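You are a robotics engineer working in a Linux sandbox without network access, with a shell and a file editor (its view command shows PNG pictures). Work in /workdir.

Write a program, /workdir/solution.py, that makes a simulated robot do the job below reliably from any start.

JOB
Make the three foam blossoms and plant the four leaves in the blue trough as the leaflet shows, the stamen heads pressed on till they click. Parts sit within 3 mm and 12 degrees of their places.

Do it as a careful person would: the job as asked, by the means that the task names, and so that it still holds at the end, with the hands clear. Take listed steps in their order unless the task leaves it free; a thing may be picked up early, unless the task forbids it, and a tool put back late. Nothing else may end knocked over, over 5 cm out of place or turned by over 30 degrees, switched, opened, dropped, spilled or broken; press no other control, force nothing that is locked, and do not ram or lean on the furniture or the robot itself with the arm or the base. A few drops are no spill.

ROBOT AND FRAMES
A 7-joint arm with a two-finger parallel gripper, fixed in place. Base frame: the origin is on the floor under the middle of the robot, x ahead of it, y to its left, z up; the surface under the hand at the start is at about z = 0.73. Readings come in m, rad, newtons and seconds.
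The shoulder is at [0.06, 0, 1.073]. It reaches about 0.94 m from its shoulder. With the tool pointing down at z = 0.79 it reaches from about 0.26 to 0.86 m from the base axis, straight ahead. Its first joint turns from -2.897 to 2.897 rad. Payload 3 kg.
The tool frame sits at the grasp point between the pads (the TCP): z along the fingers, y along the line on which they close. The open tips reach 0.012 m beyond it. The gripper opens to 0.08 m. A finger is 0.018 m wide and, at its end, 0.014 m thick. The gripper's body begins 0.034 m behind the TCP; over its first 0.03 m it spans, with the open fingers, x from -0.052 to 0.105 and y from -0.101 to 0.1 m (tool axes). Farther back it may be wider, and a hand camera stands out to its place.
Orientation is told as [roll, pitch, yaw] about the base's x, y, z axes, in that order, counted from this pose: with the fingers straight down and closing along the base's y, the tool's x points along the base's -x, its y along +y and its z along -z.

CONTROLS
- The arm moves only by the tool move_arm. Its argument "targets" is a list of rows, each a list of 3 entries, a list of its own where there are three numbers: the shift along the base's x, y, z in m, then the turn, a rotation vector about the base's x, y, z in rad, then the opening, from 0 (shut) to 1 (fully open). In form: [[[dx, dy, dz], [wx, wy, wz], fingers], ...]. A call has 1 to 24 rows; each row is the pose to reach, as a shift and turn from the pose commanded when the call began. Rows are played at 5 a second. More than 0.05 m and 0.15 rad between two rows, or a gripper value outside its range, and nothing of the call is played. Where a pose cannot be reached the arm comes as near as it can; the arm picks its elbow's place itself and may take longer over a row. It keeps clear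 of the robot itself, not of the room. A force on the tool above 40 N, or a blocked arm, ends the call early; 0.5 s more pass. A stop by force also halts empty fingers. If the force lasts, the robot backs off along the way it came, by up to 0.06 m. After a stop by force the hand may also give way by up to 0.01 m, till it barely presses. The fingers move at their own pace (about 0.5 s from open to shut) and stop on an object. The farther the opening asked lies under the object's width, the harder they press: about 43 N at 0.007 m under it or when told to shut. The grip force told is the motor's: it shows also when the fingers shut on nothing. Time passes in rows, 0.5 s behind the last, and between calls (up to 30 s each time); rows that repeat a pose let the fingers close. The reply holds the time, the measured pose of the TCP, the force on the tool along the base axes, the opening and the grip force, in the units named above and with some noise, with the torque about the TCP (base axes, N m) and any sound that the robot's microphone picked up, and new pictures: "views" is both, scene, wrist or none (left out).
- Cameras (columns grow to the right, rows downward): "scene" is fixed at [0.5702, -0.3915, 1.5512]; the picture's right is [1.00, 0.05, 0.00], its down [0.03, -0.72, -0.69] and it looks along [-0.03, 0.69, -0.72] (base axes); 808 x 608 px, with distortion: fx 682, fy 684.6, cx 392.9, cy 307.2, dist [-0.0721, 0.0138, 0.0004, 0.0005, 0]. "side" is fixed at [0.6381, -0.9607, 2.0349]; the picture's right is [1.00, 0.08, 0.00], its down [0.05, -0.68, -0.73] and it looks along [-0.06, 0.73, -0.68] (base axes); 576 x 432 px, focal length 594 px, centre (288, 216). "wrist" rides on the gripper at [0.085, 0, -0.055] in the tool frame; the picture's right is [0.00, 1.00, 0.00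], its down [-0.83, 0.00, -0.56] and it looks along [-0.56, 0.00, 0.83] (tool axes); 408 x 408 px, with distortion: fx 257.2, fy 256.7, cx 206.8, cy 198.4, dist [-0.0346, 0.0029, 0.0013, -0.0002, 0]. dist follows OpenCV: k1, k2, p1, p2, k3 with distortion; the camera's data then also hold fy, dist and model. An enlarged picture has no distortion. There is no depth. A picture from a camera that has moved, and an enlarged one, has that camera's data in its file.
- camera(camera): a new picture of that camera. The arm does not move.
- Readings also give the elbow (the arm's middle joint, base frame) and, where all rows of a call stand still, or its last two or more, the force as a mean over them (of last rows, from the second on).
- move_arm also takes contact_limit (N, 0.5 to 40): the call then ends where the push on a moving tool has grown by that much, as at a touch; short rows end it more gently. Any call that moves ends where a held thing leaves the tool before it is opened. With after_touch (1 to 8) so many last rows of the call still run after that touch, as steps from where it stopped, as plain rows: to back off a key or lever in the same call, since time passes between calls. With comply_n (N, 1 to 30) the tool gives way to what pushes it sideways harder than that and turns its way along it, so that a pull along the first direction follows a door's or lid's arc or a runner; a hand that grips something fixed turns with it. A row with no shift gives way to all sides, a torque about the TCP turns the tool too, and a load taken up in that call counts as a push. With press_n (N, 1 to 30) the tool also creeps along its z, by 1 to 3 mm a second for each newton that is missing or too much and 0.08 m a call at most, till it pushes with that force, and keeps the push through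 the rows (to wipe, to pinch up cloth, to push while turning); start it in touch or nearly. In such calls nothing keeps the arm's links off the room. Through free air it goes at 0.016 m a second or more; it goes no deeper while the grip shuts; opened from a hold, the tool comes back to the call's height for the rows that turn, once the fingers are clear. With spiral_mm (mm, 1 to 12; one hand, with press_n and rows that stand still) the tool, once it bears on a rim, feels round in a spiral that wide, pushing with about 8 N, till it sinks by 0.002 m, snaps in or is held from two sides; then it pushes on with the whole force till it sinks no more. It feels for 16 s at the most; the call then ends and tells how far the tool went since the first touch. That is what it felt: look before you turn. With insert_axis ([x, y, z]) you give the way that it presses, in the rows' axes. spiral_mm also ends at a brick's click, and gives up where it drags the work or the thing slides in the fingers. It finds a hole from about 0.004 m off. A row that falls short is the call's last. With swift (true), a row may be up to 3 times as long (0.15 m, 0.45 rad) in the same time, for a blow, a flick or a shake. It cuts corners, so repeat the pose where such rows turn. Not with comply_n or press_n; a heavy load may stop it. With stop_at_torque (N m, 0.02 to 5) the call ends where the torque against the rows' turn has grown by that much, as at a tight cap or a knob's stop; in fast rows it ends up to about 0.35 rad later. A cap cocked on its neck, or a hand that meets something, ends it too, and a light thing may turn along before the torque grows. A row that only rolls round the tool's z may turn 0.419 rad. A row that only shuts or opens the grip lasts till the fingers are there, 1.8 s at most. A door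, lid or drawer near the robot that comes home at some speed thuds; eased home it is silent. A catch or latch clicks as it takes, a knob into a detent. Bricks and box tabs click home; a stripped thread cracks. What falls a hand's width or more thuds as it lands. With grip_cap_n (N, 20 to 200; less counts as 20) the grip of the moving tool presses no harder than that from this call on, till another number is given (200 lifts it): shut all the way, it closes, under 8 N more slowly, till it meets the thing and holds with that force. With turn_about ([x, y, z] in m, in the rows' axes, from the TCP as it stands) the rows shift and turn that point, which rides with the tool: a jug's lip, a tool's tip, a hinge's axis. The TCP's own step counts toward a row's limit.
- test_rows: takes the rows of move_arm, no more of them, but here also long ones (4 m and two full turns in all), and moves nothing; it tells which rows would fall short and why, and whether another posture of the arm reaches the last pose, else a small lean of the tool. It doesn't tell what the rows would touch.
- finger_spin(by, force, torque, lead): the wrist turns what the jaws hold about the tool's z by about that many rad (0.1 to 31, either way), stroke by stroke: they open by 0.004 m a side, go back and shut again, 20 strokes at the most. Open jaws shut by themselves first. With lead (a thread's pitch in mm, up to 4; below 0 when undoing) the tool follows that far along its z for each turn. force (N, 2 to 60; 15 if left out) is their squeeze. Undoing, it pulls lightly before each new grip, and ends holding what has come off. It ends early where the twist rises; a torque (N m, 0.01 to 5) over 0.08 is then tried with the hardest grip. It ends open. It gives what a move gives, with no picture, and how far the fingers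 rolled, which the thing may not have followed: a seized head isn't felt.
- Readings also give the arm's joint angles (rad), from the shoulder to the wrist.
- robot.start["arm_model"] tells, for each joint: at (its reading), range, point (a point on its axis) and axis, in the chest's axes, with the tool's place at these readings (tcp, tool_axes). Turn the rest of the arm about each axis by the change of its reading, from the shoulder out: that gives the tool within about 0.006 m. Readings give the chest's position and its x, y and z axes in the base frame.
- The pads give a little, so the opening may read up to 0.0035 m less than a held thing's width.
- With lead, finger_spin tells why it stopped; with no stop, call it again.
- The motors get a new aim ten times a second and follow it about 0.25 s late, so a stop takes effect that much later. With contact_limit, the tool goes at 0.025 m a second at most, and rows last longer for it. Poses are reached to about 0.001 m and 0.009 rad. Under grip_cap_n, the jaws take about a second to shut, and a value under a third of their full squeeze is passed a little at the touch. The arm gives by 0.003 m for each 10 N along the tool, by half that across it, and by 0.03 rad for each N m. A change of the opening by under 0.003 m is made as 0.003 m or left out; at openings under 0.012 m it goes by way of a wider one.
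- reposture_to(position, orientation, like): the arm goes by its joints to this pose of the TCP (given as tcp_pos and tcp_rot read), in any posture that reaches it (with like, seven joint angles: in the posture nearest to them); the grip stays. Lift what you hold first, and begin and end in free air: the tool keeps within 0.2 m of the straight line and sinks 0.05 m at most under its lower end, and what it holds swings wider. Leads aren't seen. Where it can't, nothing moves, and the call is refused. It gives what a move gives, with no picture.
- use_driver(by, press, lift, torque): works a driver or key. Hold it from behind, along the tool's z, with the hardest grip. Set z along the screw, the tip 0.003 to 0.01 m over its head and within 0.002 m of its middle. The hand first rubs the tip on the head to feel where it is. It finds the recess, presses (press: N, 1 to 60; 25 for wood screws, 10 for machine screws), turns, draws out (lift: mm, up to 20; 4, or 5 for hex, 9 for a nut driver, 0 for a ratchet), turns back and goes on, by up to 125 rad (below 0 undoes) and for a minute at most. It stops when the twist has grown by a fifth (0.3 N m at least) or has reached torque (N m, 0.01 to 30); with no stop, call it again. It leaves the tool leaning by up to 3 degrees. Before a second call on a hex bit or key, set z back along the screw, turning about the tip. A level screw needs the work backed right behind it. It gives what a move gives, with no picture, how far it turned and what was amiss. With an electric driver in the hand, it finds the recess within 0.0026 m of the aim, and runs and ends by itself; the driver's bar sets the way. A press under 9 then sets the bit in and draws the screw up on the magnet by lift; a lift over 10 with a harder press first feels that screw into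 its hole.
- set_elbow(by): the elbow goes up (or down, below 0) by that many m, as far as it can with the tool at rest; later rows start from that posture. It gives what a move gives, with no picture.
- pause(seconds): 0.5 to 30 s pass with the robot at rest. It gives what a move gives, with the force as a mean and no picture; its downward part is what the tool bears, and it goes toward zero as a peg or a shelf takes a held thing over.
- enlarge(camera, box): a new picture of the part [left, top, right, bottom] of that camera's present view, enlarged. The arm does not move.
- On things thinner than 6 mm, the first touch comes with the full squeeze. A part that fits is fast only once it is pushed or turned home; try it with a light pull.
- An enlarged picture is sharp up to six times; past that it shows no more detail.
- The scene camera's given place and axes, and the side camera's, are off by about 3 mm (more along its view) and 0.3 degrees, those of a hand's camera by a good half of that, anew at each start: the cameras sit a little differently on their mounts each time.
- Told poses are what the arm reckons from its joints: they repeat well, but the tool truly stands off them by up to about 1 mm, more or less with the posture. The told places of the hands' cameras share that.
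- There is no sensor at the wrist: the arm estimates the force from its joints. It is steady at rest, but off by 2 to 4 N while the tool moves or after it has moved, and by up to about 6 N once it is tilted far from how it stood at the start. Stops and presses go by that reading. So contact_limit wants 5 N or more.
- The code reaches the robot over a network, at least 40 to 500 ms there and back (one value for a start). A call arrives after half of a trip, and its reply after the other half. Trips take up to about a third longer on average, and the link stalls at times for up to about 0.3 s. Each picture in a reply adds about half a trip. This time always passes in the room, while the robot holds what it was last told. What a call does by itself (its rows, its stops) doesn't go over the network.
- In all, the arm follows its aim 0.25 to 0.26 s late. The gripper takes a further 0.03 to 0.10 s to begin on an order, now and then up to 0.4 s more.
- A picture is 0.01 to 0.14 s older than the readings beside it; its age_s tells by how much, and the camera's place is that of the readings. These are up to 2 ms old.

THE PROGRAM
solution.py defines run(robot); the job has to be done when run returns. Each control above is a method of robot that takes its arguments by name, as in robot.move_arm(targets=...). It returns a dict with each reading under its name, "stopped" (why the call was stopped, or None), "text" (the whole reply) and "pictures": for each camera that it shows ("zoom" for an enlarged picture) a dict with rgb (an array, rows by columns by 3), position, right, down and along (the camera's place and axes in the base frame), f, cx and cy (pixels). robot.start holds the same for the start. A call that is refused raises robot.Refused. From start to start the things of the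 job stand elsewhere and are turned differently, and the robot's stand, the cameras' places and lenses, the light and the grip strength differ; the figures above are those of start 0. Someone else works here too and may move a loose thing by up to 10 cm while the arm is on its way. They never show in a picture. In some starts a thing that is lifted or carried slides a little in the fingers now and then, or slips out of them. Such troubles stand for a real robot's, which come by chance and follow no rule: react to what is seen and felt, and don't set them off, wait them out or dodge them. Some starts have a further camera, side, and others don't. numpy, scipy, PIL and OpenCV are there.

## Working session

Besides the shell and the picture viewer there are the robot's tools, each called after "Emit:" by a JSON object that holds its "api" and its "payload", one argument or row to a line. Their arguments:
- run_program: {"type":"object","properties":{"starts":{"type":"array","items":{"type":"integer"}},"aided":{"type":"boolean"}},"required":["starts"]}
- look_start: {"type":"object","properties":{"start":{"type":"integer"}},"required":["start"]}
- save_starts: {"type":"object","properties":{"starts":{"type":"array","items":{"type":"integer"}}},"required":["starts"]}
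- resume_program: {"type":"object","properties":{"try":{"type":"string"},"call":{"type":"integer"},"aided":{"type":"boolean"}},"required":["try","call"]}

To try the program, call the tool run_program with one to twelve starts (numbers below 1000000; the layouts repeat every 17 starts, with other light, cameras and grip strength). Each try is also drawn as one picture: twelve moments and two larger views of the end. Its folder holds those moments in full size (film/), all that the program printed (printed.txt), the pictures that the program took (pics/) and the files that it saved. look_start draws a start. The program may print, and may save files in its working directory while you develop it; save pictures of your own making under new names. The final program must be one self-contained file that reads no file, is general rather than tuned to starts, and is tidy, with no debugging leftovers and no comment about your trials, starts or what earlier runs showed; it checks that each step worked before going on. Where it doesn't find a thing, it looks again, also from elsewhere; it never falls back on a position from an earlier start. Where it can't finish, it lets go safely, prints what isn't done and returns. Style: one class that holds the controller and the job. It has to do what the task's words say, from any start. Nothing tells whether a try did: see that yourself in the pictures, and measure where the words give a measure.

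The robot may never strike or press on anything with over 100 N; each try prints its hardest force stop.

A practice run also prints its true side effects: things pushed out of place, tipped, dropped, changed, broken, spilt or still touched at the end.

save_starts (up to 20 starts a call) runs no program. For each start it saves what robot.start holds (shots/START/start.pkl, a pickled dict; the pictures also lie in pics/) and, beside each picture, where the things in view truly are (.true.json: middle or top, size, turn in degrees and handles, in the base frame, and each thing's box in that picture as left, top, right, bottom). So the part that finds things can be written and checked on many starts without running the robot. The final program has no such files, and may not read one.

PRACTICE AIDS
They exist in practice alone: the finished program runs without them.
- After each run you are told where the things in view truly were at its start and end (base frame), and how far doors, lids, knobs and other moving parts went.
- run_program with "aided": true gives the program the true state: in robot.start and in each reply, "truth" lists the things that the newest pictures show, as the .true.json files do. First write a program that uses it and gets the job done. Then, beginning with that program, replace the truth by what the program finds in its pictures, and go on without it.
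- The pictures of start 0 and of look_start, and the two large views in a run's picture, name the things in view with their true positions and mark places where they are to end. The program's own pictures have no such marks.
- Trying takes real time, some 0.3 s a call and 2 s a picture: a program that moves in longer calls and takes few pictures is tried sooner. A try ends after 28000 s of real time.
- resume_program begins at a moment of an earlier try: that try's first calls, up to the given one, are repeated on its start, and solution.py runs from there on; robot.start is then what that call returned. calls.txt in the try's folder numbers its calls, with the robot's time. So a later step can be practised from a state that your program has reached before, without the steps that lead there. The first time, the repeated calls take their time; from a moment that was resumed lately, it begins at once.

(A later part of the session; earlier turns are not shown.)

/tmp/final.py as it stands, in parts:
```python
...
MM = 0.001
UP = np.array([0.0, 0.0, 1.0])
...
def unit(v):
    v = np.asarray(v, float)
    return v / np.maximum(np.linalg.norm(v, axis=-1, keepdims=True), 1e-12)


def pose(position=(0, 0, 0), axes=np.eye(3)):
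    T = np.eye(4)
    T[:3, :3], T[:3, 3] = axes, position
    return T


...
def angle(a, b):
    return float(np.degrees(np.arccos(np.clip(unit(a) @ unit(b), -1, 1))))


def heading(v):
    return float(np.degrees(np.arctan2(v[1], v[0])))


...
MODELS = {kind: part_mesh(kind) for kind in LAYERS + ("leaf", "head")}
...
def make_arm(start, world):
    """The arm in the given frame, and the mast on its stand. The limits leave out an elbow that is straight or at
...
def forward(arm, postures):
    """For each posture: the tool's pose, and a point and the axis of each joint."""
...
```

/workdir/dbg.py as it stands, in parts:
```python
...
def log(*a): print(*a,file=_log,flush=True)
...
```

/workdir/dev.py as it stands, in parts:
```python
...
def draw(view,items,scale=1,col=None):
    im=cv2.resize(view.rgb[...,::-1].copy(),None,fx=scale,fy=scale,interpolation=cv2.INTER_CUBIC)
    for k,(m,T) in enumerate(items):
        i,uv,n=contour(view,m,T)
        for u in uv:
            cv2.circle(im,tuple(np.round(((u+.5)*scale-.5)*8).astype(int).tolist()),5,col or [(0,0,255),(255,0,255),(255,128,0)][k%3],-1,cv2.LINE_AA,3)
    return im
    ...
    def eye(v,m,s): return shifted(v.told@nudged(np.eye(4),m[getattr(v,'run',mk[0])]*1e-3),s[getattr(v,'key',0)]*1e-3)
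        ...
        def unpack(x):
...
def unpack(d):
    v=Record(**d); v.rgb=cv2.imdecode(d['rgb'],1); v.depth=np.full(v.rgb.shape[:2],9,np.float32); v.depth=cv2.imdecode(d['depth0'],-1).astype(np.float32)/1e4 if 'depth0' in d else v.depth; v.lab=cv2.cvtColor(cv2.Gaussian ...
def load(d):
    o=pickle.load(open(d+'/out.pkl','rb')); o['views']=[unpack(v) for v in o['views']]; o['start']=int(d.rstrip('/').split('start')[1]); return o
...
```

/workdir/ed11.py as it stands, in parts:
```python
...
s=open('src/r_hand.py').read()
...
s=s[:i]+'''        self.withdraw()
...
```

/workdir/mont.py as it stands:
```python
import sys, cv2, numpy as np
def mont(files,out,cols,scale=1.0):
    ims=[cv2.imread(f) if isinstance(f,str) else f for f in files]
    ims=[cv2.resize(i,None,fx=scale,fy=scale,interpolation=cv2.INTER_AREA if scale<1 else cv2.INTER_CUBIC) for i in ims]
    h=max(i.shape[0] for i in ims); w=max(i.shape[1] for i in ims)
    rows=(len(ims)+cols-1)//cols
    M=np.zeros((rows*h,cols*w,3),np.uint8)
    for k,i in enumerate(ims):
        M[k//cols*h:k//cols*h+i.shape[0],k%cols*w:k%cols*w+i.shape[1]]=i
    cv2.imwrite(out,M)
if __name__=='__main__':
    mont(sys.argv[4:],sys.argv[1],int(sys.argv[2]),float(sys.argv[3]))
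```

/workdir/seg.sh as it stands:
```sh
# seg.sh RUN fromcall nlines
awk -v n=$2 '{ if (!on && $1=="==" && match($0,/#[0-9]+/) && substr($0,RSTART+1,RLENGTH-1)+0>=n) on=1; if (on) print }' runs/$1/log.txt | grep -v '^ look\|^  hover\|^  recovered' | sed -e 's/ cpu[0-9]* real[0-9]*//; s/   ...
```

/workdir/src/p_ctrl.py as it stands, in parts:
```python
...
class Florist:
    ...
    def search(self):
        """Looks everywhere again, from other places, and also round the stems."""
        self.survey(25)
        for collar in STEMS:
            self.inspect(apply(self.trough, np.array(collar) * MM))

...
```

```bash
cd /workdir; sed -n 75,331p src/j_grasp.py; cat dev.py | head -40
```

```text
    for aside in (-6, -3, 0, 3, 6):
        for past in (1.5, 2.5, 4, 6):
            margin = np.minimum(PAD_HALF / MM - abs(aside) - span[:, 0] / 2, past - span[:, 2] / 2)
            good = (margin > 0) & (skew < 0.5)
            placed = tools[good]
            placed[:, :3, 3] = np.einsum("nij,nj->ni", placed[:, :3, :3],
                                         middle[good] + [aside * MM, 0, past * MM - PAD_TIP])
            width = span[good, 1] + 0.8
            grasps += grasp_set(placed, 4 * skew[good] + 3 / (1 + margin[good]), width, 0.86 * width, width + 6)
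    return joined(grasps)


def slanted(grasps, rolls, yaws):
    """The grasps with the pads set askew and the fingers opened just enough: the part comes into line as they close."""
    pivot, skewed = pose(UP * 0.008), []
    for roll, yaw in [(roll, yaw) for roll in rolls for yaw in yaws]:
        width = grasps.width + 0.016 * np.hypot(roll, yaw) ** 1.3 * np.where(grasps.width < 3 * MM, 1.8, 1)
        askew = pivot @ turn([roll, 0, yaw]) @ inverse(pivot)
        skewed.append(Record(tools=grasps.tools @ askew, askew=askew, grip=grasps.grip, width=width,
                             spread=width + 6 * MM, cost=grasps.cost + 1 + 3 * np.hypot(roll, yaw)))
    return joined(skewed)


def makeshift_grasps(part):
    """Sets of grasps, each less sure than the last, for a part that is hard to get at."""
    if part.kind == "head":
        yield brush_grasps(20)
    if part.kind != "leaf":
        yield rough_grasps(MODELS[part.kind].hull, part.pose)
        return
    yield slanted(GRASPS["leaf"], (-0.4, 0, 0.4), (-0.4, 0, 0.4))
    yield slanted(joined(blade_grasps()), np.linspace(-0.5, 0.5, 11), np.linspace(-0.8, 0.8, 9))
    points = mesh([blade("leaf")], 1).points
    yield joined([rough_grasps(spread_out(points[np.abs(points[:, 0] - radius * MM) < 4 * MM], 40), part.pose)
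                  for radius in (17, 23, 29, 36)])


def rim_grasps(side, low, width, grip, aside=0.0):
    """Grasps of a layer by its rim: upright, and, for one that lies on its face, from its back."""
    grasps = []
    for lean, height in [(lean, low - lean / 12) for lean in (0, 9, 18, 27)] + [(180, -5), (168, -7), (156, -8)]:
        past = (PAD_HALF * abs(np.cos(np.radians(lean))) + 0.006 * np.sin(np.radians(lean))) / MM
        tools = np.concatenate([pinches(np.arange(5) * 72 + side + half, lean, past + sign * aside, height + up)
                                for half, sign in ((0, -1), (180, 1)) for up in (0, 1.5)])
        for roll in (0, -9, 9):
            cost = ((min(lean, 180 - lean) / 22) ** 2 + abs(roll) / 8
                    + 0.1 * (tools[:, 2, 3] - tools[:, 2, 3].min()) / MM)
            grasps += grasp_set(tools @ pose(UP * 0.005) @ turn([np.radians(roll), 0, 0]) @ pose(UP * -0.005), cost,
                                width, grip, 1.05 * width + 10)
    return grasps


def joined(grasps):
    shapes = dict(tools=(4, 4), askew=(4, 4), cost=(), width=(), grip=(), spread=())
    return Record(**{name: np.concatenate([np.resize(vars(each)[name], (len(each.tools), *shape)) for each in grasps])
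                     for name, shape in shapes.items()})


def chosen(grasps, index):
    return Record(**{name: values[index] for name, values in vars(grasps).items()})


def rated(grasps, cost):
    """The grasps with a further cost, less those for which it is endless."""
    return chosen(Record(**{**vars(grasps), "cost": grasps.cost + cost}), np.isfinite(cost))


def clear_of(kind, grasps):
    """Those grasps with which the fingers keep off the rest of the part as they come and as they close."""
    points, gaps = spread_out(MODELS[kind].points, 200), [[]]
    for first in range(0, len(grasps.cost), 500):
        some = chosen(grasps, slice(first, first + 500))
        closed = np.maximum(some.width + 2 * MM, 5.5 * MM)
        gaps.append(np.min([points_gap(some.tools @ pose(UP * -back), narrow, some.spread, points)
                            for back, narrow in ((0, closed), (0.012, some.spread), (0.024, some.spread))], 0))
    gap = np.concatenate(gaps)
    return rated(grasps, np.where(gap > 0, np.maximum(0, 1 - gap / MM), np.inf))


GRASPS = dict(
    calyx=joined(rim_grasps(0, 3.2, 32.6, 30.1, 1)), large=joined(rim_grasps(90, 4, 56.5, 47)),
    medium=joined(rim_grasps(90, 6, 47, 39)), small=joined(rim_grasps(90, 7, 38.3, 33.2)),
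    leaf=clear_of("leaf", joined(stalk_grasps() + blade_grasps())),
    head=brush_grasps(SIDE_ON))


# Poses with the open fingers on either side of a planted leaf's blade.
FORKS = clear_of("leaf", joined(grasp_set(pinches(0, range(-15, 76, 15), -18, 15), 0, 27.2, 38, 38)))
FORK_PLAY = np.degrees((38 - 27.2) / 2 / 27)


def pinch_point(kind, seat):
    """The point of a part, seated so in the fingers, about which it may swivel."""
    if kind == "leaf":
        return inverse(seat)[:3, 3]
    points = MODELS[kind].hull
    return np.mean([np.average(points, 0, np.exp(side * apply(seat, points)[:, 1] / MM)) for side in (-1, 1)], 0)


def without_holes(view, trough):
    """The view with the trough's holes blanked out, as their rims would pass for the end of a leaf's pin."""
    depth = view.depth.copy()
    for hole in HOLES:
        rim = apply(trough, [np.r_[hole, 0] * MM + 6.5 * MM * bearing(degrees) for degrees in range(0, 360, 30)])
        if in_picture(view, pixels(view, rim)).any():
            cv2.fillConvexPoly(depth, pixels(view, rim).astype(np.int32), 0)
    return Record(**{**vars(view), "depth": depth})


def held_fit(kind, seat, view, squash, measured):
    """Fits a part in the fingers, which may have slid down or swivelled from its seat there. The picture tells little
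    of its distance, so that is left to the seat of a head or calyx, and to the measured seat of a leaf."""
    leaf, axes, pivot = kind == "leaf", view.tool[:3, :3], pinch_point(kind, seat)
    pinch = dict(twist=6, pivot=pivot, axis=axes[:, 1], squash=squash, squash_doubt=0.1 * squash + 1e-5)
    ways = dict(leaf=dict(shift=2), calyx=dict(shift=(0.1, 1, 1), axes=axes),
                head=dict(shift=(1.2, 1.2, 0.15), reaches=FINE_REACHES)).get(kind, dict(shift=(1.2, 1.2, 0.8)))
    best, good = Record(fit=-1), dict(leaf=0.86, calyx=0.86, head=0.7).get(kind, 0.78)
    if leaf and measured:
        fit = refine(MODELS[kind], view.tool @ seat, [view], shift=(0.4, 1, 0.4), axes=axes, tilt=2, **pinch)
        best = Record(pose=fit.pose, fit=fit.fit + 0.03, seat=inverse(view.tool) @ fit.pose)
    for drop, tip in [(drop, tip) for drop in (0, 3, 6, 10, -3) for tip in (0, -0.15, 0.15, -0.3, 0.3, -0.47, 0.47)]:
        if best.fit > good:
            break
        guess = nudged(view.tool @ seat, np.r_[-UP * drop * MM, axes[:, 1] * tip], pivot)
        fit = Record(pose=guess)
        for _ in range(1 + leaf):
            fit = refine(MODELS[kind], fit.pose, [view], tilt=6, **pinch, **ways)
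        if fit.fit > best.fit + (0.01 if leaf else 0.05):
            best = Record(pose=fit.pose, fit=fit.fit, seat=inverse(view.tool) @ (fit.pose if leaf else guess))
    return best


def lean_cost(arm, tools):
    """A first, quick rating of the tool's poses: upright is best; out of reach or in the table won't do."""
    cost, index = np.full(len(tools), np.inf), np.flatnonzero((tools[:, 2, 2] < 0) & within_reach(arm, tools))
    ends = carried(tools[index], np.array([(-PAD_HALF, 0, PAD_TIP), (PAD_HALF, 0, PAD_TIP), (0.1, 0, -0.05)]))
    index = index[room_gap(ends).min(1) > 0]
    cost[index] = (np.degrees(np.arccos(np.minimum(-tools[index, 2, 2], 1))) / 60) ** 2
    return cost


def backed_off(tools, share=1.0):
    """The poses drawn back along the fingers: twice as far if these lie low, as a leaf's blade may rest on them."""
    out = np.array(tools)
    out[..., :3, 3] -= out[..., :3, 2] * share * APPROACH * (1 + (out[..., 2:3, 2] > -0.5))
    return out


def swung(T, point, degrees):
    """T turned about the upright through the point."""
    return pose(point) @ spin(degrees) @ pose(-point) @ T


def between_pads(tools, spread, points):
    """Whether the fingers would catch one of the points as they close, at each pose."""
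    local = (points - tools[:, None, :3, 3]) @ tools[:, :3, :3]
    return np.any((np.abs(local[..., 1]) < spread[:, None] / 2) & (box_gap(local * [1, 0, 1], FINGER[0]) < MM), 1)


def crowding_cost(tools, spread, fixed, loose):
    """Rates the room that the open hand has at the poses, and on its way out along the fingers."""
    cost = np.zeros(len(tools))
    for share, wanted in ((0, 0.5), (0.17, 2.5), (0.5, 4), (1, 6)):
        left = np.flatnonzero(np.isfinite(cost))
        for index in np.array_split(left, len(left) // 2000 + 1):
            out = backed_off(tools[index], share)
            gap, brush = hand_gap(out, spread[index], fixed) / MM, nearby_gap(out, spread[index], loose) / MM
            cost[index] += np.where((gap > 0.3) & (brush > -5),
                                    np.maximum(0, 1 - gap / wanted) + np.maximum(0, 1 - brush / 3) ** 2, np.inf)
    return cost


# ---------------------------------------------------------------- where the parts go

APPROACH, HOVER, HEAD_HEIGHT = 35 * MM, 9 * MM, 24.7 * MM
LANE = boxes((-150, 150, 50, 160, -60, 100))[0]
# Where to try for a hole or a pin, one after another: along the camera's sight and across it.
TRIES = np.array([(0, 0), (1, 0), (-1.1, 0), (0.3, 1.1), (0.3, -1.1), (2.1, 0), (-2.1, 0)]) * MM
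# The share of the tolerances that a part may use when it is put in, and before it is worth taking out again.
AT_FIRST, AT_LAST = 0.75, 0.96
SEATS = dict(calyx=0, large=11.9, medium=18.5, small=25.3, head=32.5)
# How high over its seat a part may be let go (mm), the best first.
RELEASES = dict(leaf=(0,), calyx=(1.5, 4, 7), large=(3, 6, 9), medium=(3, 6, 9), small=(3, 6, 8), head=(1.6,))
# How a part may be laid down, and what that costs. A layer let go on its edge drops on its back.
RESTS = dict(leaf=[(turn([side * np.radians(tilt), 0, 0]) @ spin(side * roll), cost) for side in (-1, 1)
                   for tilt, roll, cost in ((90, 20, 0), (90, 5, 2), (110, 10, 3), (130, 10, 4), (65, 15, 3))],
             head=[(turn([0, 1.48, 0]) @ spin(roll), 0) for roll in range(0, 360, 20)],
             **dict.fromkeys(LAYERS, [(np.eye(4), 0)] + [(turn([0, tilt, 0]) @ spin(roll), 2 + 2 * tilt)
                                                         for tilt in (0.9, 1.25, 1.5) for roll in range(0, 72, 18)]))


def make_slots():
    """The places of all parts, in the leaflet's order. The left leaf is the last, as its hole is the best stand."""
    slots = [Record(kind="leaf", name=f"leaf {k + 1}", mouth=0.0, below=None,
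                    pose=pose(np.r_[HOLES[k], 0] * MM) @ spin(LEAF_HEADINGS[k])) for k in (3, 2, 1, 0)]
    for kind in SEATS:
        for k, (x, y, z) in enumerate(STEMS):
            slots.append(Record(kind=kind, name=f"{NAMES[kind]} of blossom {k + 1}", mouth=(z + PIN_LENGTH) * MM,
                                pose=pose(np.array([x, y, z + SEATS[kind]]) * MM) @ spin(LAYER_HEADINGS.get(kind, 0)),
                                below=slots[-len(STEMS)] if kind != "calyx" else None))
    return slots


def anywhere(part):
    """A slot that stands for any free place on the mat."""
    return Record(kind=part.kind, name=None, pose=part.pose, below=None)


def make_target(T, cost, role, mouth):
    """A pose in which to let a part go, the way out from there, and how far along it the part comes to the mouth."""
    return Record(pose=T, cost=cost, role=role, rise=max(0.0, mouth - T[2, 3]), way=UP if role == "rest" else T[:3, 2])


def is_at(kind, T, place, share):
    """Whether a part keeps within that share of the tolerances; a stamen head may still be waiting to be pressed on."""
    return (distance(T, place) < (3 * share + (kind == "head")) * MM
            and np.hypot(*tilt_and_twist(kind, T, place)) < 12 * share)


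def home_targets(slot, trough):
    mouth = slot.mouth + (LEAF_PIN if slot.kind == "leaf" else 0)
    return [make_target(shifted(trough @ slot.pose, UP * height * MM) @ spin(yaw), 0.4 * k, "home", mouth)
            for k, height in enumerate(RELEASES[slot.kind]) for yaw in range(0, 360, max(20, SYMMETRY[slot.kind]))]


def stand_targets(trough):
    """A leaf stuck into a hole, if need be leaning; best turned so that it can be taken again from above."""
    targets, above = [], pinches(180, 0, 3.6, 6)
    for place in (pose(np.r_[hole, 0] * MM) @ spin(yaw) for hole in HOLES for yaw in range(0, 360, 20)):
        cramped = hand_gap(place @ above, 0.021, STEM_POINTS).max() < 3 * MM
        targets += [make_target(trough @ place @ turn(bearing(side * 110 + 90) * np.radians(tilt)),
                                2 + 3 * cramped + (tilt / 10) ** 2, "stand", LEAF_PIN)
                    for tilt, side in [(0, 1)] + [(tilt, side) for tilt in (5, 9, 12, 16) for side in (-1, 1)]]
    return targets


def pairings(targets, grasps, pairs):
    """For numbered pairs of a target and a grasp: the tool's poses, and how far a leaf must stay out of a stand
    for the pads to clear the soil."""
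    target, grasp = np.divmod(pairs, len(grasps.cost))
    tools = targets.poses[target] @ grasps.tools[grasp]
    lowest = tools[:, 2, 3] + PAD_TIP * tools[:, 2, 2] - np.abs(tools[:, 2, :2]) @ [PAD_HALF, 0.017]
    lifts = np.maximum(0.5 * MM, MM - lowest) * targets.stands[target]
    tools[:, :3, 3] += lifts[:, None] * targets.poses[target, :3, 2]
    return tools, lifts


def rest_targets(part, spots):
    """The part laid down at the spots, in a handy way or else as it lies now."""
    targets = []
    for rest, cost in RESTS[part.kind] + [(pose(axes=part.pose[:3, :3]), 6)]:
        points = apply(rest, MODELS[part.kind].hull)
        resting = shifted(rest, -np.r_[points[:, :2].mean(0), points[:, 2].min()])
        targets += [make_target(pose(spot + UP * drop * MM) @ spin(yaw) @ resting,
                                15 + cost + 0.3 * k + drop / 2, "rest", -1)
                    for k, spot in enumerate(spots) for yaw in range(0, 360, 60) for drop in (1.2, 5)]
    return targets
import glob,pickle,sys,time,json
import os
open('/tmp/all.py','w').write(_src:=''.join(open(_f).read() for _f in sorted(glob.glob('/workdir/src/[a-y]_*.py')))); exec(compile(_src,'/tmp/all.py','exec'))
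np.set_printoptions(precision=4,suppress=True,linewidth=170)
from mont import mont
def vfile(path):
    path=path.replace('.png',''); d=json.load(open(path+'.json')); d['rgb']=cv2.imread(path+'.png')[...,::-1]; return make_view(d)
def draw(view,items,scale=1,col=None):
    im=cv2.resize(view.rgb[...,::-1].copy(),None,fx=scale,fy=scale,interpolation=cv2.INTER_CUBIC)
    for k,(m,T) in enumerate(items):
        i,uv,n=contour(view,m,T)
        for u in uv:
            cv2.circle(im,tuple(np.round(((u+.5)*scale-.5)*8).astype(int).tolist()),5,col or [(0,0,255),(255,0,255),(255,128,0)][k%3],-1,cv2.LINE_AA,3)
    return im
def shapefit(build,p0,groups,mount=None,fitmount=False,reaches=(12,8,5,4,3,3),fixed=(),posedof=None,viewshift=0,verbose=True,minstr=2.0,prior=1.0):
    """groups: list of dict(T,views[,run]); build(p)->(pieces,spacing). mount: dict run->6vec"""
    names=[k for k in p0 if k not in fixed]; p=dict(p0); mount={k:np.array(v,float) for k,v in (mount or {0:np.zeros(6)}).items()}; mk=list(mount)
    posedof=posedof or [0,1,2,3,4,5]; nd=len(posedof)
    keys=sorted({getattr(v,'key',0) for g in groups for v in g['views']}); vs={k:np.zeros(3) for k in keys}
    def eye(v,m,s): return shifted(v.told@nudged(np.eye(4),m[getattr(v,'run',mk[0])]*1e-3),s[getattr(v,'key',0)]*1e-3)
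    for reach in reaches:
        pcs,sp=build(p); M=mesh(pcs,sp); obs=[]
        for gi,g in enumerate(groups):
            for v in g['views']:
                v.eye=eye(v,mount,vs); i,uv,n=contour(v,M,g['T'])
                if len(i)<3: continue
                d,s=nearest_edges(v,uv,n,max(2,reach*min(1,v.focal[0]/900))); ok=s>minstr
                obs.append((gi,v,i[ok],n[ok],np.sum(n*uv,1)[ok]+d[ok],np.minimum(1,np.sqrt(s[ok]/10))))
        V0=M.vertices; J=[]
        for k in names:
            q=dict(p); q[k]+=0.01; J.append((np.concatenate([v for v,_ in build(q)[0]])*MM-V0)/0.01)
        J=np.array(J).reshape(len(names),*V0.shape)
        def unpack(x):
            a=len(names); dp=x[:a]; Ts=[]
            for g in groups:
                s=np.zeros(6); s[posedof]=x[a:a+nd]; a+=nd; Ts.append(nudged(g['T'],s*[1e-3,1e-3,1e-3,1e-2,1e-2,1e-2]))
            m=dict(mount); s=dict(vs)
            if fitmount:
                for k in mk: m[k]=mount[k]+x[a:a+6]; a+=6
            if viewshift:
```

```bash
cd /workdir; ls runs/044_start82/pics | wc -l; ls runs/044_start82/pics | sed -n 150,215p | tr '\n' ' '; cd runs/044_start82; python3 ../../mont.py /tmp/m.png 3 0.8 d089.jpg d090.jpg d095.jpg d102.jpg d103.jpg d108.jpg; sed -n 40,80p ../../dev.py
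```

```text
374
408_zoom.png 416_zoom.json 416_zoom.png 421_zoom.json 421_zoom.png 429_zoom.json 429_zoom.png 437_zoom.json 437_zoom.png 445_zoom.json 445_zoom.png 448_zoom.json 448_zoom.png 451_zoom.json 451_zoom.png 460_zoom.json 460_zoom.png 468_zoom.json 468_zoom.png 475_zoom.json 475_zoom.png 478_zoom.json 478_zoom.png 479_zoom.json 479_zoom.png 486_zoom.json 486_zoom.png 489_zoom.json 489_zoom.png 490_zoom.json 490_zoom.png 496_zoom.json 496_zoom.png 504_zoom.json 504_zoom.png 510_zoom.json 510_zoom.png 517_zoom.json 517_zoom.png 527_zoom.json 527_zoom.png 530_zoom.json 530_zoom.png 531_zoom.json 531_zoom.png 535_zoom.json 535_zoom.png 539_zoom.json 539_zoom.png 540_zoom.json 540_zoom.png 545_zoom.json 545_zoom.png 550_zoom.json 550_zoom.png 561_zoom.json 561_zoom.png 570_zoom.json 570_zoom.png 578_zoom.json 578_zoom.png 579_zoom.json 579_zoom.png 583_zoom.json 583_zoom.png 587_zoom.json             if viewshift:
                for k in keys: s[k]=vs[k]+x[a:a+3]; a+=3
            return dp,Ts,m,s
        def res(x,sep=False):
            dp,Ts,m,s=unpack(x); V=V0+np.tensordot(dp,J,1) if names else V0; P=V[M.ends[:,0]]*(1-M.share)+V[M.ends[:,1]]*M.share
            r=[(np.sum(n*pixels(v,apply(Ts[gi],P[i]),eye(v,m,s)),1)-t)*w for gi,v,i,n,t,w in obs]
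            if sep: return r
            r.append(x*0.3*prior)
            if viewshift: r.append(np.concatenate([s[k] for k in keys])/viewshift*1.0)
            return np.concatenate(r)
        nx=len(names)+nd*len(groups)+6*len(mk)*fitmount+3*len(keys)*bool(viewshift)
        x=np.zeros(nx); r=res(x); Jx=np.array([(res(x+1e-3*e)-r)/1e-3 for e in np.eye(nx)]).T; n0=sum(len(o[2]) for o in obs)
        for it in range(15):
            rr=r+Jx@x; w=1/(1+(rr/max(0.5,reach/6))**2); w[n0:]=1
            x=-np.linalg.solve((Jx.T*w)@Jx,(Jx.T*w)@r)
        dp,Ts,m2,s2=unpack(x); rs=res(x,True); mount,vs=m2,s2
        for k,d in zip(names,dp): p[k]+=d
        for g,T in zip(groups,Ts): g['T']=T
        if verbose: print('reach',reach,'med',round(float(np.median(np.abs(np.concatenate(rs)))),3),len(np.concatenate(rs)))
    for g in groups:
        for v in g['views']: v.eye=eye(v,mount,vs)
    return p,mount,vs,mesh(*build(p))
def pr(p): print({k:round(float(v),2) for k,v in p.items()})
def unpack(d):
    v=Record(**d); v.rgb=cv2.imdecode(d['rgb'],1); v.depth=np.full(v.rgb.shape[:2],9,np.float32); v.depth=cv2.imdecode(d['depth0'],-1).astype(np.float32)/1e4 if 'depth0' in d else v.depth; v.lab=cv2.cvtColor(cv2.GaussianBlur(v.rgb.astype(np.float32) / 255, (0, 0), 0.7), cv2.COLOR_RGB2Lab); return v
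def load(d):
    o=pickle.load(open(d+'/out.pkl','rb')); o['views']=[unpack(v) for v in o['views']]; o['start']=int(d.rstrip('/').split('start')[1]); return o
KIND={'calyx':'calyx','large petal layer':'large','medium petal layer':'medium','small petal layer':'small','leaf pick':'leaf'}
def truth(start,world):
    t=json.load(open(f'/workdir/shots/{start%17}/pics/000_scene.true.json'))['things']
    return [Record(kind=KIND[x['name']],centre=apply(inverse(world),x['centre']),yaw=x['yaw']-heading(world[:3,0]),tilt=x['tilt']) for x in t]
```

View /tmp/m.png

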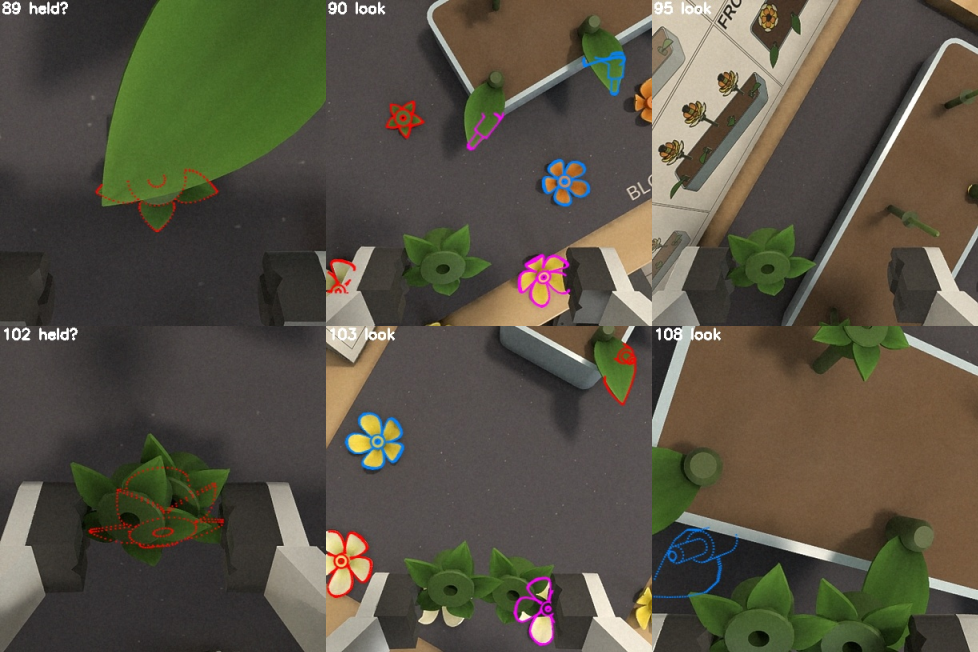

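```bash
cd /workdir; export OMP_NUM_THREADS=1 OPENBLAS_NUM_THREADS=1; cat > chk39.py <<'E'
exec(open('dev.py').read())
R='runs/044_start82/'
st=pickle.load(open(R+'s0683.pkl','rb'))
ims=[]
for k,p in st['planted'].items(): print(k,p.sure,np.round(p.pose[:3,3]/MM,1),round(heading(p.pose[:3,0]),1),round(angle(p.pose[:3,2],UP),1))
for d in ('d090','d103'):
    v=unpack(pickle.load(open(R+d+'.pkl','rb'))[0])
    ims.append(draw(v,[(MODELS[p.kind],p.pose) for p in st['planted'].values()]+[(MODELS['trough'],st['trough'])]))
cv2.imwrite('/tmp/m.png',np.hstack(ims)); print(ims[0].shape)
E
python3 chk39.py; grep -n "true\|leaf pick" runs/044_start82/printed.txt | head
```

```text
leaf 4 True [127.  -31.4  -0.1] -36.4 4.2
leaf 3 True [ 46.3 -33.1   0.4] -74.7 5.5
leaf 2 True [-44.3 -34.2   0.4] -106.3 4.6
leaf 1 True [-124.5  -35.3    0.6] -145.4 5.2
calyx of blossom 1 True [-95.   17.5  29.7] 1.8 0.5
(408, 408, 3)
```

View /tmp/m.png

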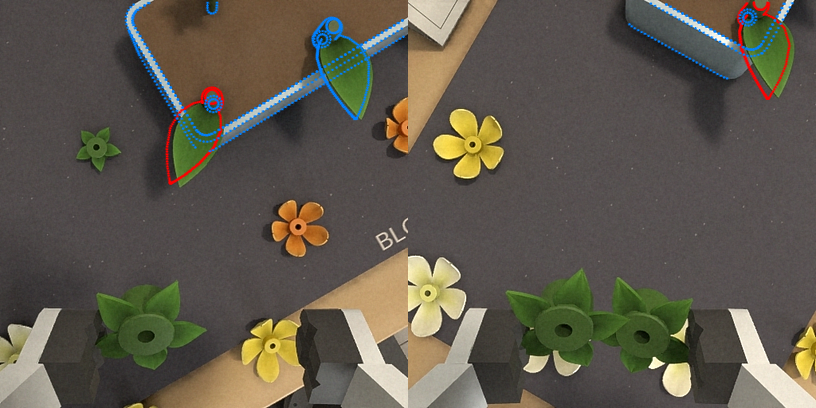

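```bash
cd /workdir; ls runs/044_start69 | grep -v '^d[0-9]\|^s[0-9]'; python3 - <<'E'
import re,glob,collections
D=collections.defaultdict(list)
for r in sorted(glob.glob('runs/04[34]_start*')):
    cur=None;rev=False
    for l in open(r+'/log.txt'):
        if l.startswith('=='): cur=l.split()[1]; rev=False
        elif l.startswith(' review'): cur=l.split()[1]; rev=True
        m=re.search(r'(SITS|sits badly) d([\d.]+) a([\d.]+)/([\d.]+)',l)
        if m: D[cur,rev].append((round((float(m[3])**2+float(m[4])**2)**.5,1),m[1][0]=='S',r[-2:],float(m[2])))
for k,v in sorted(D.items()):
    v.sort(); print(k,len(v),'median',v[len(v)//2][0],' '.join('%.0f%s(%s)'%(a,'' if s else '!',r) for a,s,r,d in v if a>5.5 and k[0]!='leaf')[:400], '| d>1.5:',[d for a,s,r,d in v if d>1.5 and s])
E
```

```text
calls.txt
film
film.png
log.txt
pics
printed.txt
solution.py
start.pkl
('calyx', False) 59 median 1.0 7(62) 8(79) 13!(84) 14!(84) 16!(82) 16!(82) | d>1.5: [1.7, 1.6, 1.6]
('calyx', True) 55 median 1.3 7(62) 8(79) | d>1.5: []
('large', False) 55 median 1.1 8(58) | d>1.5: [1.9]
('large', True) 54 median 1.2 8(58) | d>1.5: []
('leaf', False) 111 median 5.9  | d>1.5: [1.8]
('leaf', True) 150 median 5.3  | d>1.5: [1.7, 2.1]
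('medium', False) 54 median 1.0  | d>1.5: [1.6, 1.6, 1.7, 1.8, 1.8, 2.2, 1.6]
('medium', True) 56 median 1.1  | d>1.5: [1.9]
('small', False) 63 median 1.4 7!(68) 9!(69) 9(69) 10(68) 15!(69) 15!(69) | d>1.5: [1.8, 2.3, 2.5, 1.8, 2.1, 2.0, 1.9, 1.8, 1.6, 2.0, 1.6, 2.2, 2.0, 2.2, 2.3, 1.7, 1.8]
('small', True) 54 median 1.4 9(69) 10(68) | d>1.5: [1.7, 1.8, 1.9, 1.6, 1.6, 2.0, 1.7, 1.8, 1.9]
('stamen', False) 54 median 1.5  | d>1.5: [1.7, 1.9, 1.8, 1.9, 1.8, 1.7, 1.7, 1.8, 2.0, 3.0, 2.5, 2.0, 1.8, 1.9, 2.2, 2.6, 1.8, 1.9, 2.1, 2.1, 1.6, 2.2, 2.0, 2.4, 2.6, 1.6, 1.6, 1.7, 2.1, 2.9, 2.5, 2.3, 2.2, 2.4, 1.7, 2.3, 1.6, 2.5, 2.6, 2.1, 3.2, 2.7, 2.7]
```

```bash
cd /workdir; grep -n "^== small" runs/044_start68/log.txt | cut -c1-90; awk '/^== small/{on=1} /^== stamen/{on=0} on' runs/044_start68/log.txt | grep -v "slack\|hover" | sed -e 's/ cpu[0-9]* real[0-9]*//; s/  */ /g; s/\[ /[/g' | cut -c1-200 | sed -n 1,75p
```

```text
318:== small petal layer of blossom 1 cpu179 real1273 #1098 t1557 tcp[120.2  22.4 111.5] l
330:== small petal layer of blossom 2 cpu181 real1307 #1128 t1598 tcp[-87.7   7.6 112.1] l
342:== small petal layer of blossom 2 cpu189 real1353 #1163 t1652 tcp[ 41.6  20.8 136.2] l
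353:== small petal layer of blossom 2 cpu202 real1407 #1208 t1726 tcp[  57.7 -148.7  135.8
381:== small petal layer of blossom 2 cpu221 real1547 #1311 t1869 tcp[ 56.9  14.9 110.9] l
408:== small petal layer of blossom 2 cpu231 real1684 #1408 t1990 tcp[ 43.4  -3.4 176.9] l
413:== small petal layer of blossom 3 cpu238 real1712 #1430 t2018 tcp[-46.6  18.7 114.2] l
== small petal layer of blossom 1 #1098 t1557 tcp[120.2 22.4 111.5] ln17 w59.7 g0.0 F[-1.1 0.1 -1.1]
 plan 0.3s xyz[-97.3 -90. -40. ] yaw47.8 tilt0.0 -> home xyz[-95. 22. 58.3] yaw0.0 tilt0.0 c3.0 G [-1.5 -1.3 21.1] th20 ln20 w38
 stop 1108 stopped in row 3: the held thing left the tool; the commanded pose is now the measured one
 grip #1109 t1575 tcp[-97.1 -91.8 -18.9] ln19 w31.6 g4.0 F[-0.7 -0.3 -0. ]
 held moved2.8 [3.7 -0.6 21.3] xyz[-98.4 -88.5 4.8] yaw48.0 tilt1.1 fit0.85 n1 sq0.13 d148 #1113 t1580 tcp[-96.9 -92.2 25.7] ln19 w31.6 g4.3 F[-0.3 -0.8 -0.5]
 held moved0.1 [3.7 -0.5 21.3] xyz[-94.6 21.8 79.7] yaw71.5 tilt0.3 fit0.85 n1 sq0.13 d149 #1118 t1587 tcp[-92.2 19.1 101. ] ln19 w31.6 g4.2 F[-0.4 -0.8 -0.7]
 held moved1.9 [2.8 -0.3 21.2] xyz[-95.2 21.5 66.3] yaw72.3 tilt4.5 fit0.85 n1 sq0.13 d150 #1123 t1592 tcp[-92.6 18.1 87.3] ln19 w31.6 g4.2 F[-0.1 -1.1 -0.5]
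 lower True #1124 t1594 tcp[-91.4 18.5 79.7] ln19 w32.0 g0.7 F[1. -0.6 0.4]
 SITS d2.2 a0.4/1.6 xyz[-95. 20.1 56.4] yaw73.6 tilt0.4 fit0.90 n6 sq0.00 d151
== small petal layer of blossom 2 #1128 t1598 tcp[-87.7 7.6 112.1] ln19 w50.2 g0.0 F[-0.9 -0.2 -0.7]
 plan 0.3s xyz[-32. -96.3 -40. ] yaw41.3 tilt0.0 -> home xyz[0. 22. 76.3] yaw0.0 tilt0.0 c3.5 G [-2.2 -1.7 20.9] th28 ln28 w38
 stop 1140 stopped in row 3: the held thing left the tool; the commanded pose is now the measured one
 grip #1141 t1618 tcp[-31.9 -100.1 -18.6] ln28 w33.8 g2.8 F[0.3 0.6 0.8]
 lifted aside [9. -8.]
 held moved2.7 [6.3 0.9 21.6] xyz[-21.1 -103.5 4.4] yaw41.0 tilt0.9 fit0.72 n35 sq0.05 d152 #1145 t1623 tcp[-23.1 -108. 26.1] ln28 w33.8 g2.5 F[0.9 -0.8 0.4]
 held moved1.2 [6.7 1.5 21.2] xyz[-0.9 21.6 97.3] yaw0.6 tilt1.9 fit0.72 n35 sq0.05 d153 #1152 t1636 tcp[-4.2 19.4 119. ] ln28 w33.8 g2.4 F[-0.6 0.4 -0.2]
 !! study_held the small petal layer is not in the fingers | #1157 t1644 tcp[-3.7 19.5 104.9] ln28 w33.3 g0.0 F[0.1 -0.4 1.1] fit0.72 n35 sq0.05 d154
 look1 2.8s [1. 21. -40.] small[61 -98] small[15 6] head[-120 16] leaf[-64 -69] ['d155']
 recovered #1163 t1652 tcp[41.6 20.8 136.2] ln34 w60.4 g0.1 F[-0.8 0.3 -1. ]
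== small petal layer of blossom 2 #1163 t1652 tcp[41.6 20.8 136.2] ln34 w60.4 g0.1 F[-0.8 0.3 -1. ]
 look2 3.4s [15. 6. 8.] small[3 20] medium?[51 17] ['d156', 'd157']
 look1 0.7s [15. 6. 8.] small[61 -98] head[-120 16] small?[-3 19] leaf?[-52 -81] leaf?[-129 -47] ['d158']
 look2 3.0s [-3. 19. 8.] medium[29 29] small?[45 96] ['d159', 'd160']
 plan 0.3s xyz[60. -97.8 -40. ] yaw27.7 tilt0.0 -> home xyz[0. 22. 76.3] yaw0.0 tilt0.0 c2.2 G [-1.6 -2.2 19.4] th27 ln27 w38
 stop 1199 stopped in row 3: the held thing left the tool; the commanded pose is now the measured one
 grip #1200 t1714 tcp[60.2 -101.1 -20. ] ln28 w28.6 g12.4 F[-1.4 0.1 0.5]
 lifted aside [16. -17.]
 !! study_held the small petal layer is not in the fingers | #1203 t1719 tcp[76.6 -117.6 25.2] ln28 w33.0 g0.0 F[0.6 -0.1 -1. ] fit0.76 n1 sq0.00 d161
 look1 2.8s [77. -114. -40.] small[62 -100] head[230 -80] medium[29 29] calyx[176 -54] calyx[60 -63] leaf?[-52 -81] ['d162']
 recovered #1208 t1726 tcp[57.7 -148.7 135.8] ln34 w60.0 g0.0 F[0. -0. -0.9]
== small petal layer of blossom 2 #1208 t1726 tcp[57.7 -148.7 135.8] ln34 w60.0 g0.0 F[0. -0. -0.9]
 look2 1.0s [62. -100. -32.] small[62 -100] leaf?[-52 -81] ['d163', 'd164']
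 plan 0.4s xyz[61. -100.5 -40.3] yaw22.8 tilt0.2 -> home xyz[0. 22. 76.3] yaw72.0 tilt0.0 c2.4 G [-1.6 -2.2 19.4] th27 ln27 w38
 stop 1231 stopped in row 3: the held thing left the tool; the commanded pose is now the measured one
 grip #1232 t1764 tcp[60.4 -103.1 -21.5] ln27 w33.8 g2.4 F[-0.9 0.2 0.6]
 lifted aside [9. -9.]
 held moved2.3 [5.2 -0.5 18.8] xyz[71. -108. 4.5] yaw27.5 tilt0.6 fit0.77 n35 sq0.05 d165 #1236 t1769 tcp[69.6 -111.8 23.5] ln27 w33.8 g2.1 F[0.4 0.6 -0.4]
 held moved0.2 [5.2 -0.6 18.9] xyz[0.2 22.1 96.8] yaw0.6 tilt0.3 fit0.80 n1 sq0.05 d166 #1241 t1777 tcp[-2.9 19.8 115.6] ln27 w33.8 g2.6 F[-0.3 0. 1.3]
 NO SLACK [0.4 0.8 0.6] fit0.51 n1 sq0.00 d167
 TROUGH xyz[2.5 -3. 0. ] yaw-0.1 tilt0.0
 held moved0.1 [5.2 -0.5 18.9] xyz[3.5 18.9 97.6] yaw-0.6 tilt0.1 fit0.79 n1 sq0.05 d168 #1258 t1806 tcp[0.2 16.6 116.5] ln27 w33.8 g2.2 F[0. -0.4 -0.2]
 held moved2.4 [3.9 -0.8 19. ] xyz[3.7 19.7 83.9] yaw-0.3 tilt5.2 fit0.73 n35 sq0.04 d169 #1262 t1810 tcp[-0.8 16.6 102.6] ln27 w33.8 g2.7 F[0.7 1. -0.1]
 lower True #1263 t1813 tcp[-1.1 16.4 97.1] ln27 w33.8 g1.8 F[-0.3 1.3 3.3]
 !! sits badly d5.5 a5.9/3.6 xyz[3.8 20. 78.6] yaw-3.9 tilt5.9 fit0.81 n6 sq-0.00 d170
 stop 1279 stopped in row 6: the force on the tool changed by as much as was asked; the commanded pos
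 tamped #1280 t1836 tcp[2.9 19.1 112.3] ln1 w6.5 g0.0 F[-0.2 0.5 -0.7]
 !! sits badly d6.3 a0.4/1.3 xyz[1.9 18.6 79.6] yaw-1.4 tilt0.4 fit0.90 n6 sq-0.00 d171
 stop 1298 stopped in row 5: the force on the tool changed by as much as was asked; the commanded pos
 tamped #1299 t1859 tcp[2.2 18. 114.8] ln0 w6.5 g0.2 F[0.3 -0.1 0.2]
 !! sits badly d7.1 a0.1/1.4 xyz[2.2 18.5 80.3] yaw-1.6 tilt0.1 fit0.91 n6 sq-0.00 d172
== small petal layer of blossom 2 #1311 t1869 tcp[56.9 14.9 110.9] ln55 w6.5 g0.1 F[-0.3 0.6 -1.7]
 look2 2.3s [3. 19. 88.] small[3 18] small?[45 96] ['d173', 'd174']
 !! sits badly d7.2 a0.1/1.5 xyz[2.3 18.5 80.5] yaw-1.6 tilt0.1 fit0.91 n6 sq-0.00 d175
 stop 1333 stopped in row 6: the force on the tool changed by as much as was asked; the commanded pos
 tamped #1334 t1899 tcp[1.6 18.9 114. ] ln0 w6.5 g0.0 F[-1.3 1. -0.4]
 !! sits badly d7.3 a0.4/1.8 xyz[2.5 18.6 80.6] yaw-1.9 tilt0.4 fit0.91 n6 sq0.00 d176
 stop 1352 stopped in row 5: the force on the tool changed by as much as was asked; the commanded pos
 tamped #1353 t1921 tcp[2.6 18. 115.2] ln0 w6.5 g0.0 F[0.6 0.6 -2. ]
 !! sits badly d7.4 a0.4/1.7 xyz[2.1 18.9 80.7] yaw-1.9 tilt0.4 fit0.92 n6 sq0.00 d177
 plan 0.4s xyz[2.1 18.9 80.7] yaw-1.9 tilt0.4 -> rest xyz[-270. -120. -38.8] yaw0.0 tilt0.0 c16.0 G [0. 0. 19.] th0 ln0 w38
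 stop 1377 stopped in row 3: the held thing left the tool; the commanded pose is now the measured one
 grip #1378 t1952 tcp[1.9 19.2 101.3] ln0 w33.8 g2.1 F[0.7 -0.1 0.2]
 held moved2.4 [-1.4 -0.5 20.5] xyz[2.8 20.7 125.5] yaw-0.9 tilt2.7 fit0.79 n1 sq0.05 d178 #1382 t1956 tcp[1.3 19.8 146.3] ln0 w33.8 g2.9 F[-0.1 0.4 0.5]
 held moved0.7 [-1.4 -0.7 20.6] xyz[-269.2 -120. -29.8] yaw58.7 tilt2.1 fit0.76 n35 sq0.05 d179 #1387 t1963 tcp[-270.3 -121.9 -9. ] ln3 w33.8 g2.3 F[-0.4 1.4 0.7]
 lower True #1392 t1970 tcp[-270. -122. -18.3] ln1 w33.8 g2.3 F[0.1 0.9 -0.8]
 review medium petal layer of blossom 2 #1394
 SITS d0.3 a0.2/0.3 xyz[2.4 18.8 66.7] yaw36.2 tilt0.2 fit0.66 n6 sq0.00 d180
 look1 0.6s [-77. -3. 0.] small?[45 96] small?[40 33] ['d181']
 look1 0.2s [83. -3. 0.] head[230 -80] calyx[176 -54] small?[45 96] small?[-30 28] ['d182']
== small petal layer of blossom 2 #1408 t1990 tcp[43.4 -3.4 176.9] ln35 w49.8 g0.0 F[-0.6 0.3 1.2]
 look2 2.8s [-30. 28. 8.] small?[-1 16] head?[-20 90] ['d183', 'd184']
 look2 2.5s [-1. 16. 67.] small[3 19] calyx[176 -54] small?[45 96] ['d185', 'd186']
 SITS d0.2 a0.4/10.4 xyz[2.5 18.8 73.3] yaw-10.6 tilt0.4 fit0.95 n6 sq0.00 d187
== small petal layer of blossom 3 #1430 t2018 tcp[-46.6 18.7 114.2] ln52 w49.8 g0.0 F[0.5 0.1 2.3]
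 plan 0.4s xyz[-270.4 -119.1 -40. ] yaw60.1 tilt0.0 -> home xyz[97.6 18.8 58.3] yaw-0.1 tilt0.0 c0.3 G [0. 0. 19.] th0 ln0 w38
```

```bash
cd /workdir; export OMP_NUM_THREADS=1 OPENBLAS_NUM_THREADS=1; cat > chk40.py <<'E'
exec(open('dev.py').read())
rows=[]
for p in glob.glob('shots/*/start.pkl')+glob.glob('runs/04[34]*/start.pkl'):
    st=pickle.load(open(p,'rb')); arm=make_arm(st,np.eye(4)); q=np.array(st['joint angles'])
    T,P,A=forward(arm,q[None]); e,w=P[0,3],P[0,4]
    f,m=unit((w-e)[:2]),(arm.mast-e)[:2]
    rows.append((f[0]*m[1]-f[1]*m[0],f@m,p.split('/')[1],q,T[0,:3,3],e,w))
rows.sort(key=lambda r:r[0])
for r in rows[:12]: print('%.3f %.3f'%r[:2],r[2],np.round(r[3],2),np.round(r[4],2),np.round(r[5],2),np.round(r[6],2))
print(len(rows)); print(arm.limits); print(np.array(st['arm_model']['range']).T)
E
python3 chk40.py; head -20 runs/044_start83/log.txt | cut -c1-330; ls runs/045*
```

```text
0.036 0.292 044_start83 [ 0.96 -0.79  0.92  2.41  0.62  1.33  1.54] [-0.14  0.36  1.1 ] [-0.1  -0.12  1.33] [-0.14  0.27  1.3 ]
0.118 0.185 1885 [ 1.47 -0.06  0.56  2.27  0.04  0.92  2.01] [-0.17  0.45  1.02] [0.02 0.05 1.39] [-0.13  0.37  1.23]
0.120 0.209 1783 [ 1.98 -0.12  0.06  2.18  0.01  1.08  2.04] [-0.17  0.45  1.08] [0.04 0.04 1.4 ] [-0.14  0.37  1.29]
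0.121 0.188 043_start66 [ 1.45 -0.09  0.56  2.25  0.06  0.96  1.98] [-0.16  0.46  1.03] [0.02 0.05 1.39] [-0.13  0.38  1.24]
0.123 0.167 1919 [2.02 0.01 0.02 2.26 0.   0.87 2.04] [-0.18  0.46  1.  ] [0.02 0.08 1.39] [-0.14  0.39  1.2 ]
0.133 0.219 1732 [ 1.75 -0.19  0.22  2.49  0.05  0.84  1.93] [-0.12  0.42  1.  ] [0.04 0.01 1.4 ] [-0.09  0.33  1.21]
0.134 0.229 1800 [ 1.67 -0.24  0.28  2.43  0.08  0.95  1.89] [-0.11  0.42  1.03] [ 0.04 -0.    1.4 ] [-0.08  0.34  1.24]
0.142 -0.150 043_start54 [-0.12 -0.56 -0.02  2.71 -0.02  0.99 -0.13] [ 0.41 -0.05  1.04] [-0.04  0.01  1.38] [ 0.33 -0.04  1.24]
0.150 -0.269 5 [-0.01 -0.18 -0.1   2.25 -0.02  1.06 -0.11] [ 0.55 -0.06  1.08] [ 0.09 -0.01  1.4 ] [ 0.46 -0.05  1.28]
0.152 -0.253 6 [ 0.05 -0.25 -0.25  2.55 -0.08  0.84 -0.14] [ 0.48 -0.09  1.  ] [ 0.06 -0.02  1.4 ] [ 0.4  -0.07  1.2 ]
0.155 -0.237 043_start55 [-0.05 -0.26 -0.02  2.4  -0.01  1.   -0.07] [ 0.51 -0.03  1.05] [ 0.06 -0.    1.4 ] [ 0.43 -0.03  1.26]
0.164 -0.247 044_start82 [-0.01 -0.21 -0.03  2.3  -0.    1.05 -0.04] [ 0.54 -0.02  1.07] [ 0.08 -0.    1.4 ] [ 0.45 -0.02  1.28]
57
[[-2.8023 -0.9    -2.8023  0.66   -2.8023  0.1    -3.5877]
 [ 1.98    1.6679  2.8023  2.9769  2.8023  2.5     2.0169]]
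[[-2.8623 -1.7279 -2.8623  0.1047 -2.8623 -0.576  -3.6477]
 [ 2.8623  1.7279  2.8623  3.0369  2.8623  3.1241  2.0769]]
    REFUSED 2 reposture_to it found no way there; nothing moved from <function Counted.__getattr__.<locals>.call at 0x7f0fb401b240> to [ 1.0876 -0.2656  0.5911  2.187   0.2696  1.1299  1.5264] [-0.0328  0.4904  1.1241]
    REFUSED 7 reposture_to it found no way there; nothing moved from [-0.12  -1.524  0.984  2.086  1.33   2.068  0.852] to [ 1.2133  0.2578  0.2603  1.962  -0.0818  0.9317  1.5137] [0.1276 0.5993 0.9883]
  !! travel a pose is out of reach | #8 t9 tcp[-255.4 -120.5  353.8] ln6 w80.0 g0.0 F[-0.2  0.1 -1.9] 
pics
```

```bash
cd /workdir; ls runs/045*/pics runs/044_start83/film; python3 mont.py /tmp/m.png 2 0.75 runs/045*/pics/*side*.png runs/045*/pics/*scene*.png 2>&1 | tail -1
```

```text
runs/044_start83/film:
00_0s.png
01_0s.png
02_0s.png
03_0s.png
04_0s.png
05_0s.png
06_6s.png
07_6s.png
08_6s.png
09_6s.png
10_9s.png
11_9s.png

runs/045_start83/pics:
000_scene.json
000_scene.png
000_side.json
000_side.png
000_wrist.json
000_wrist.png
```

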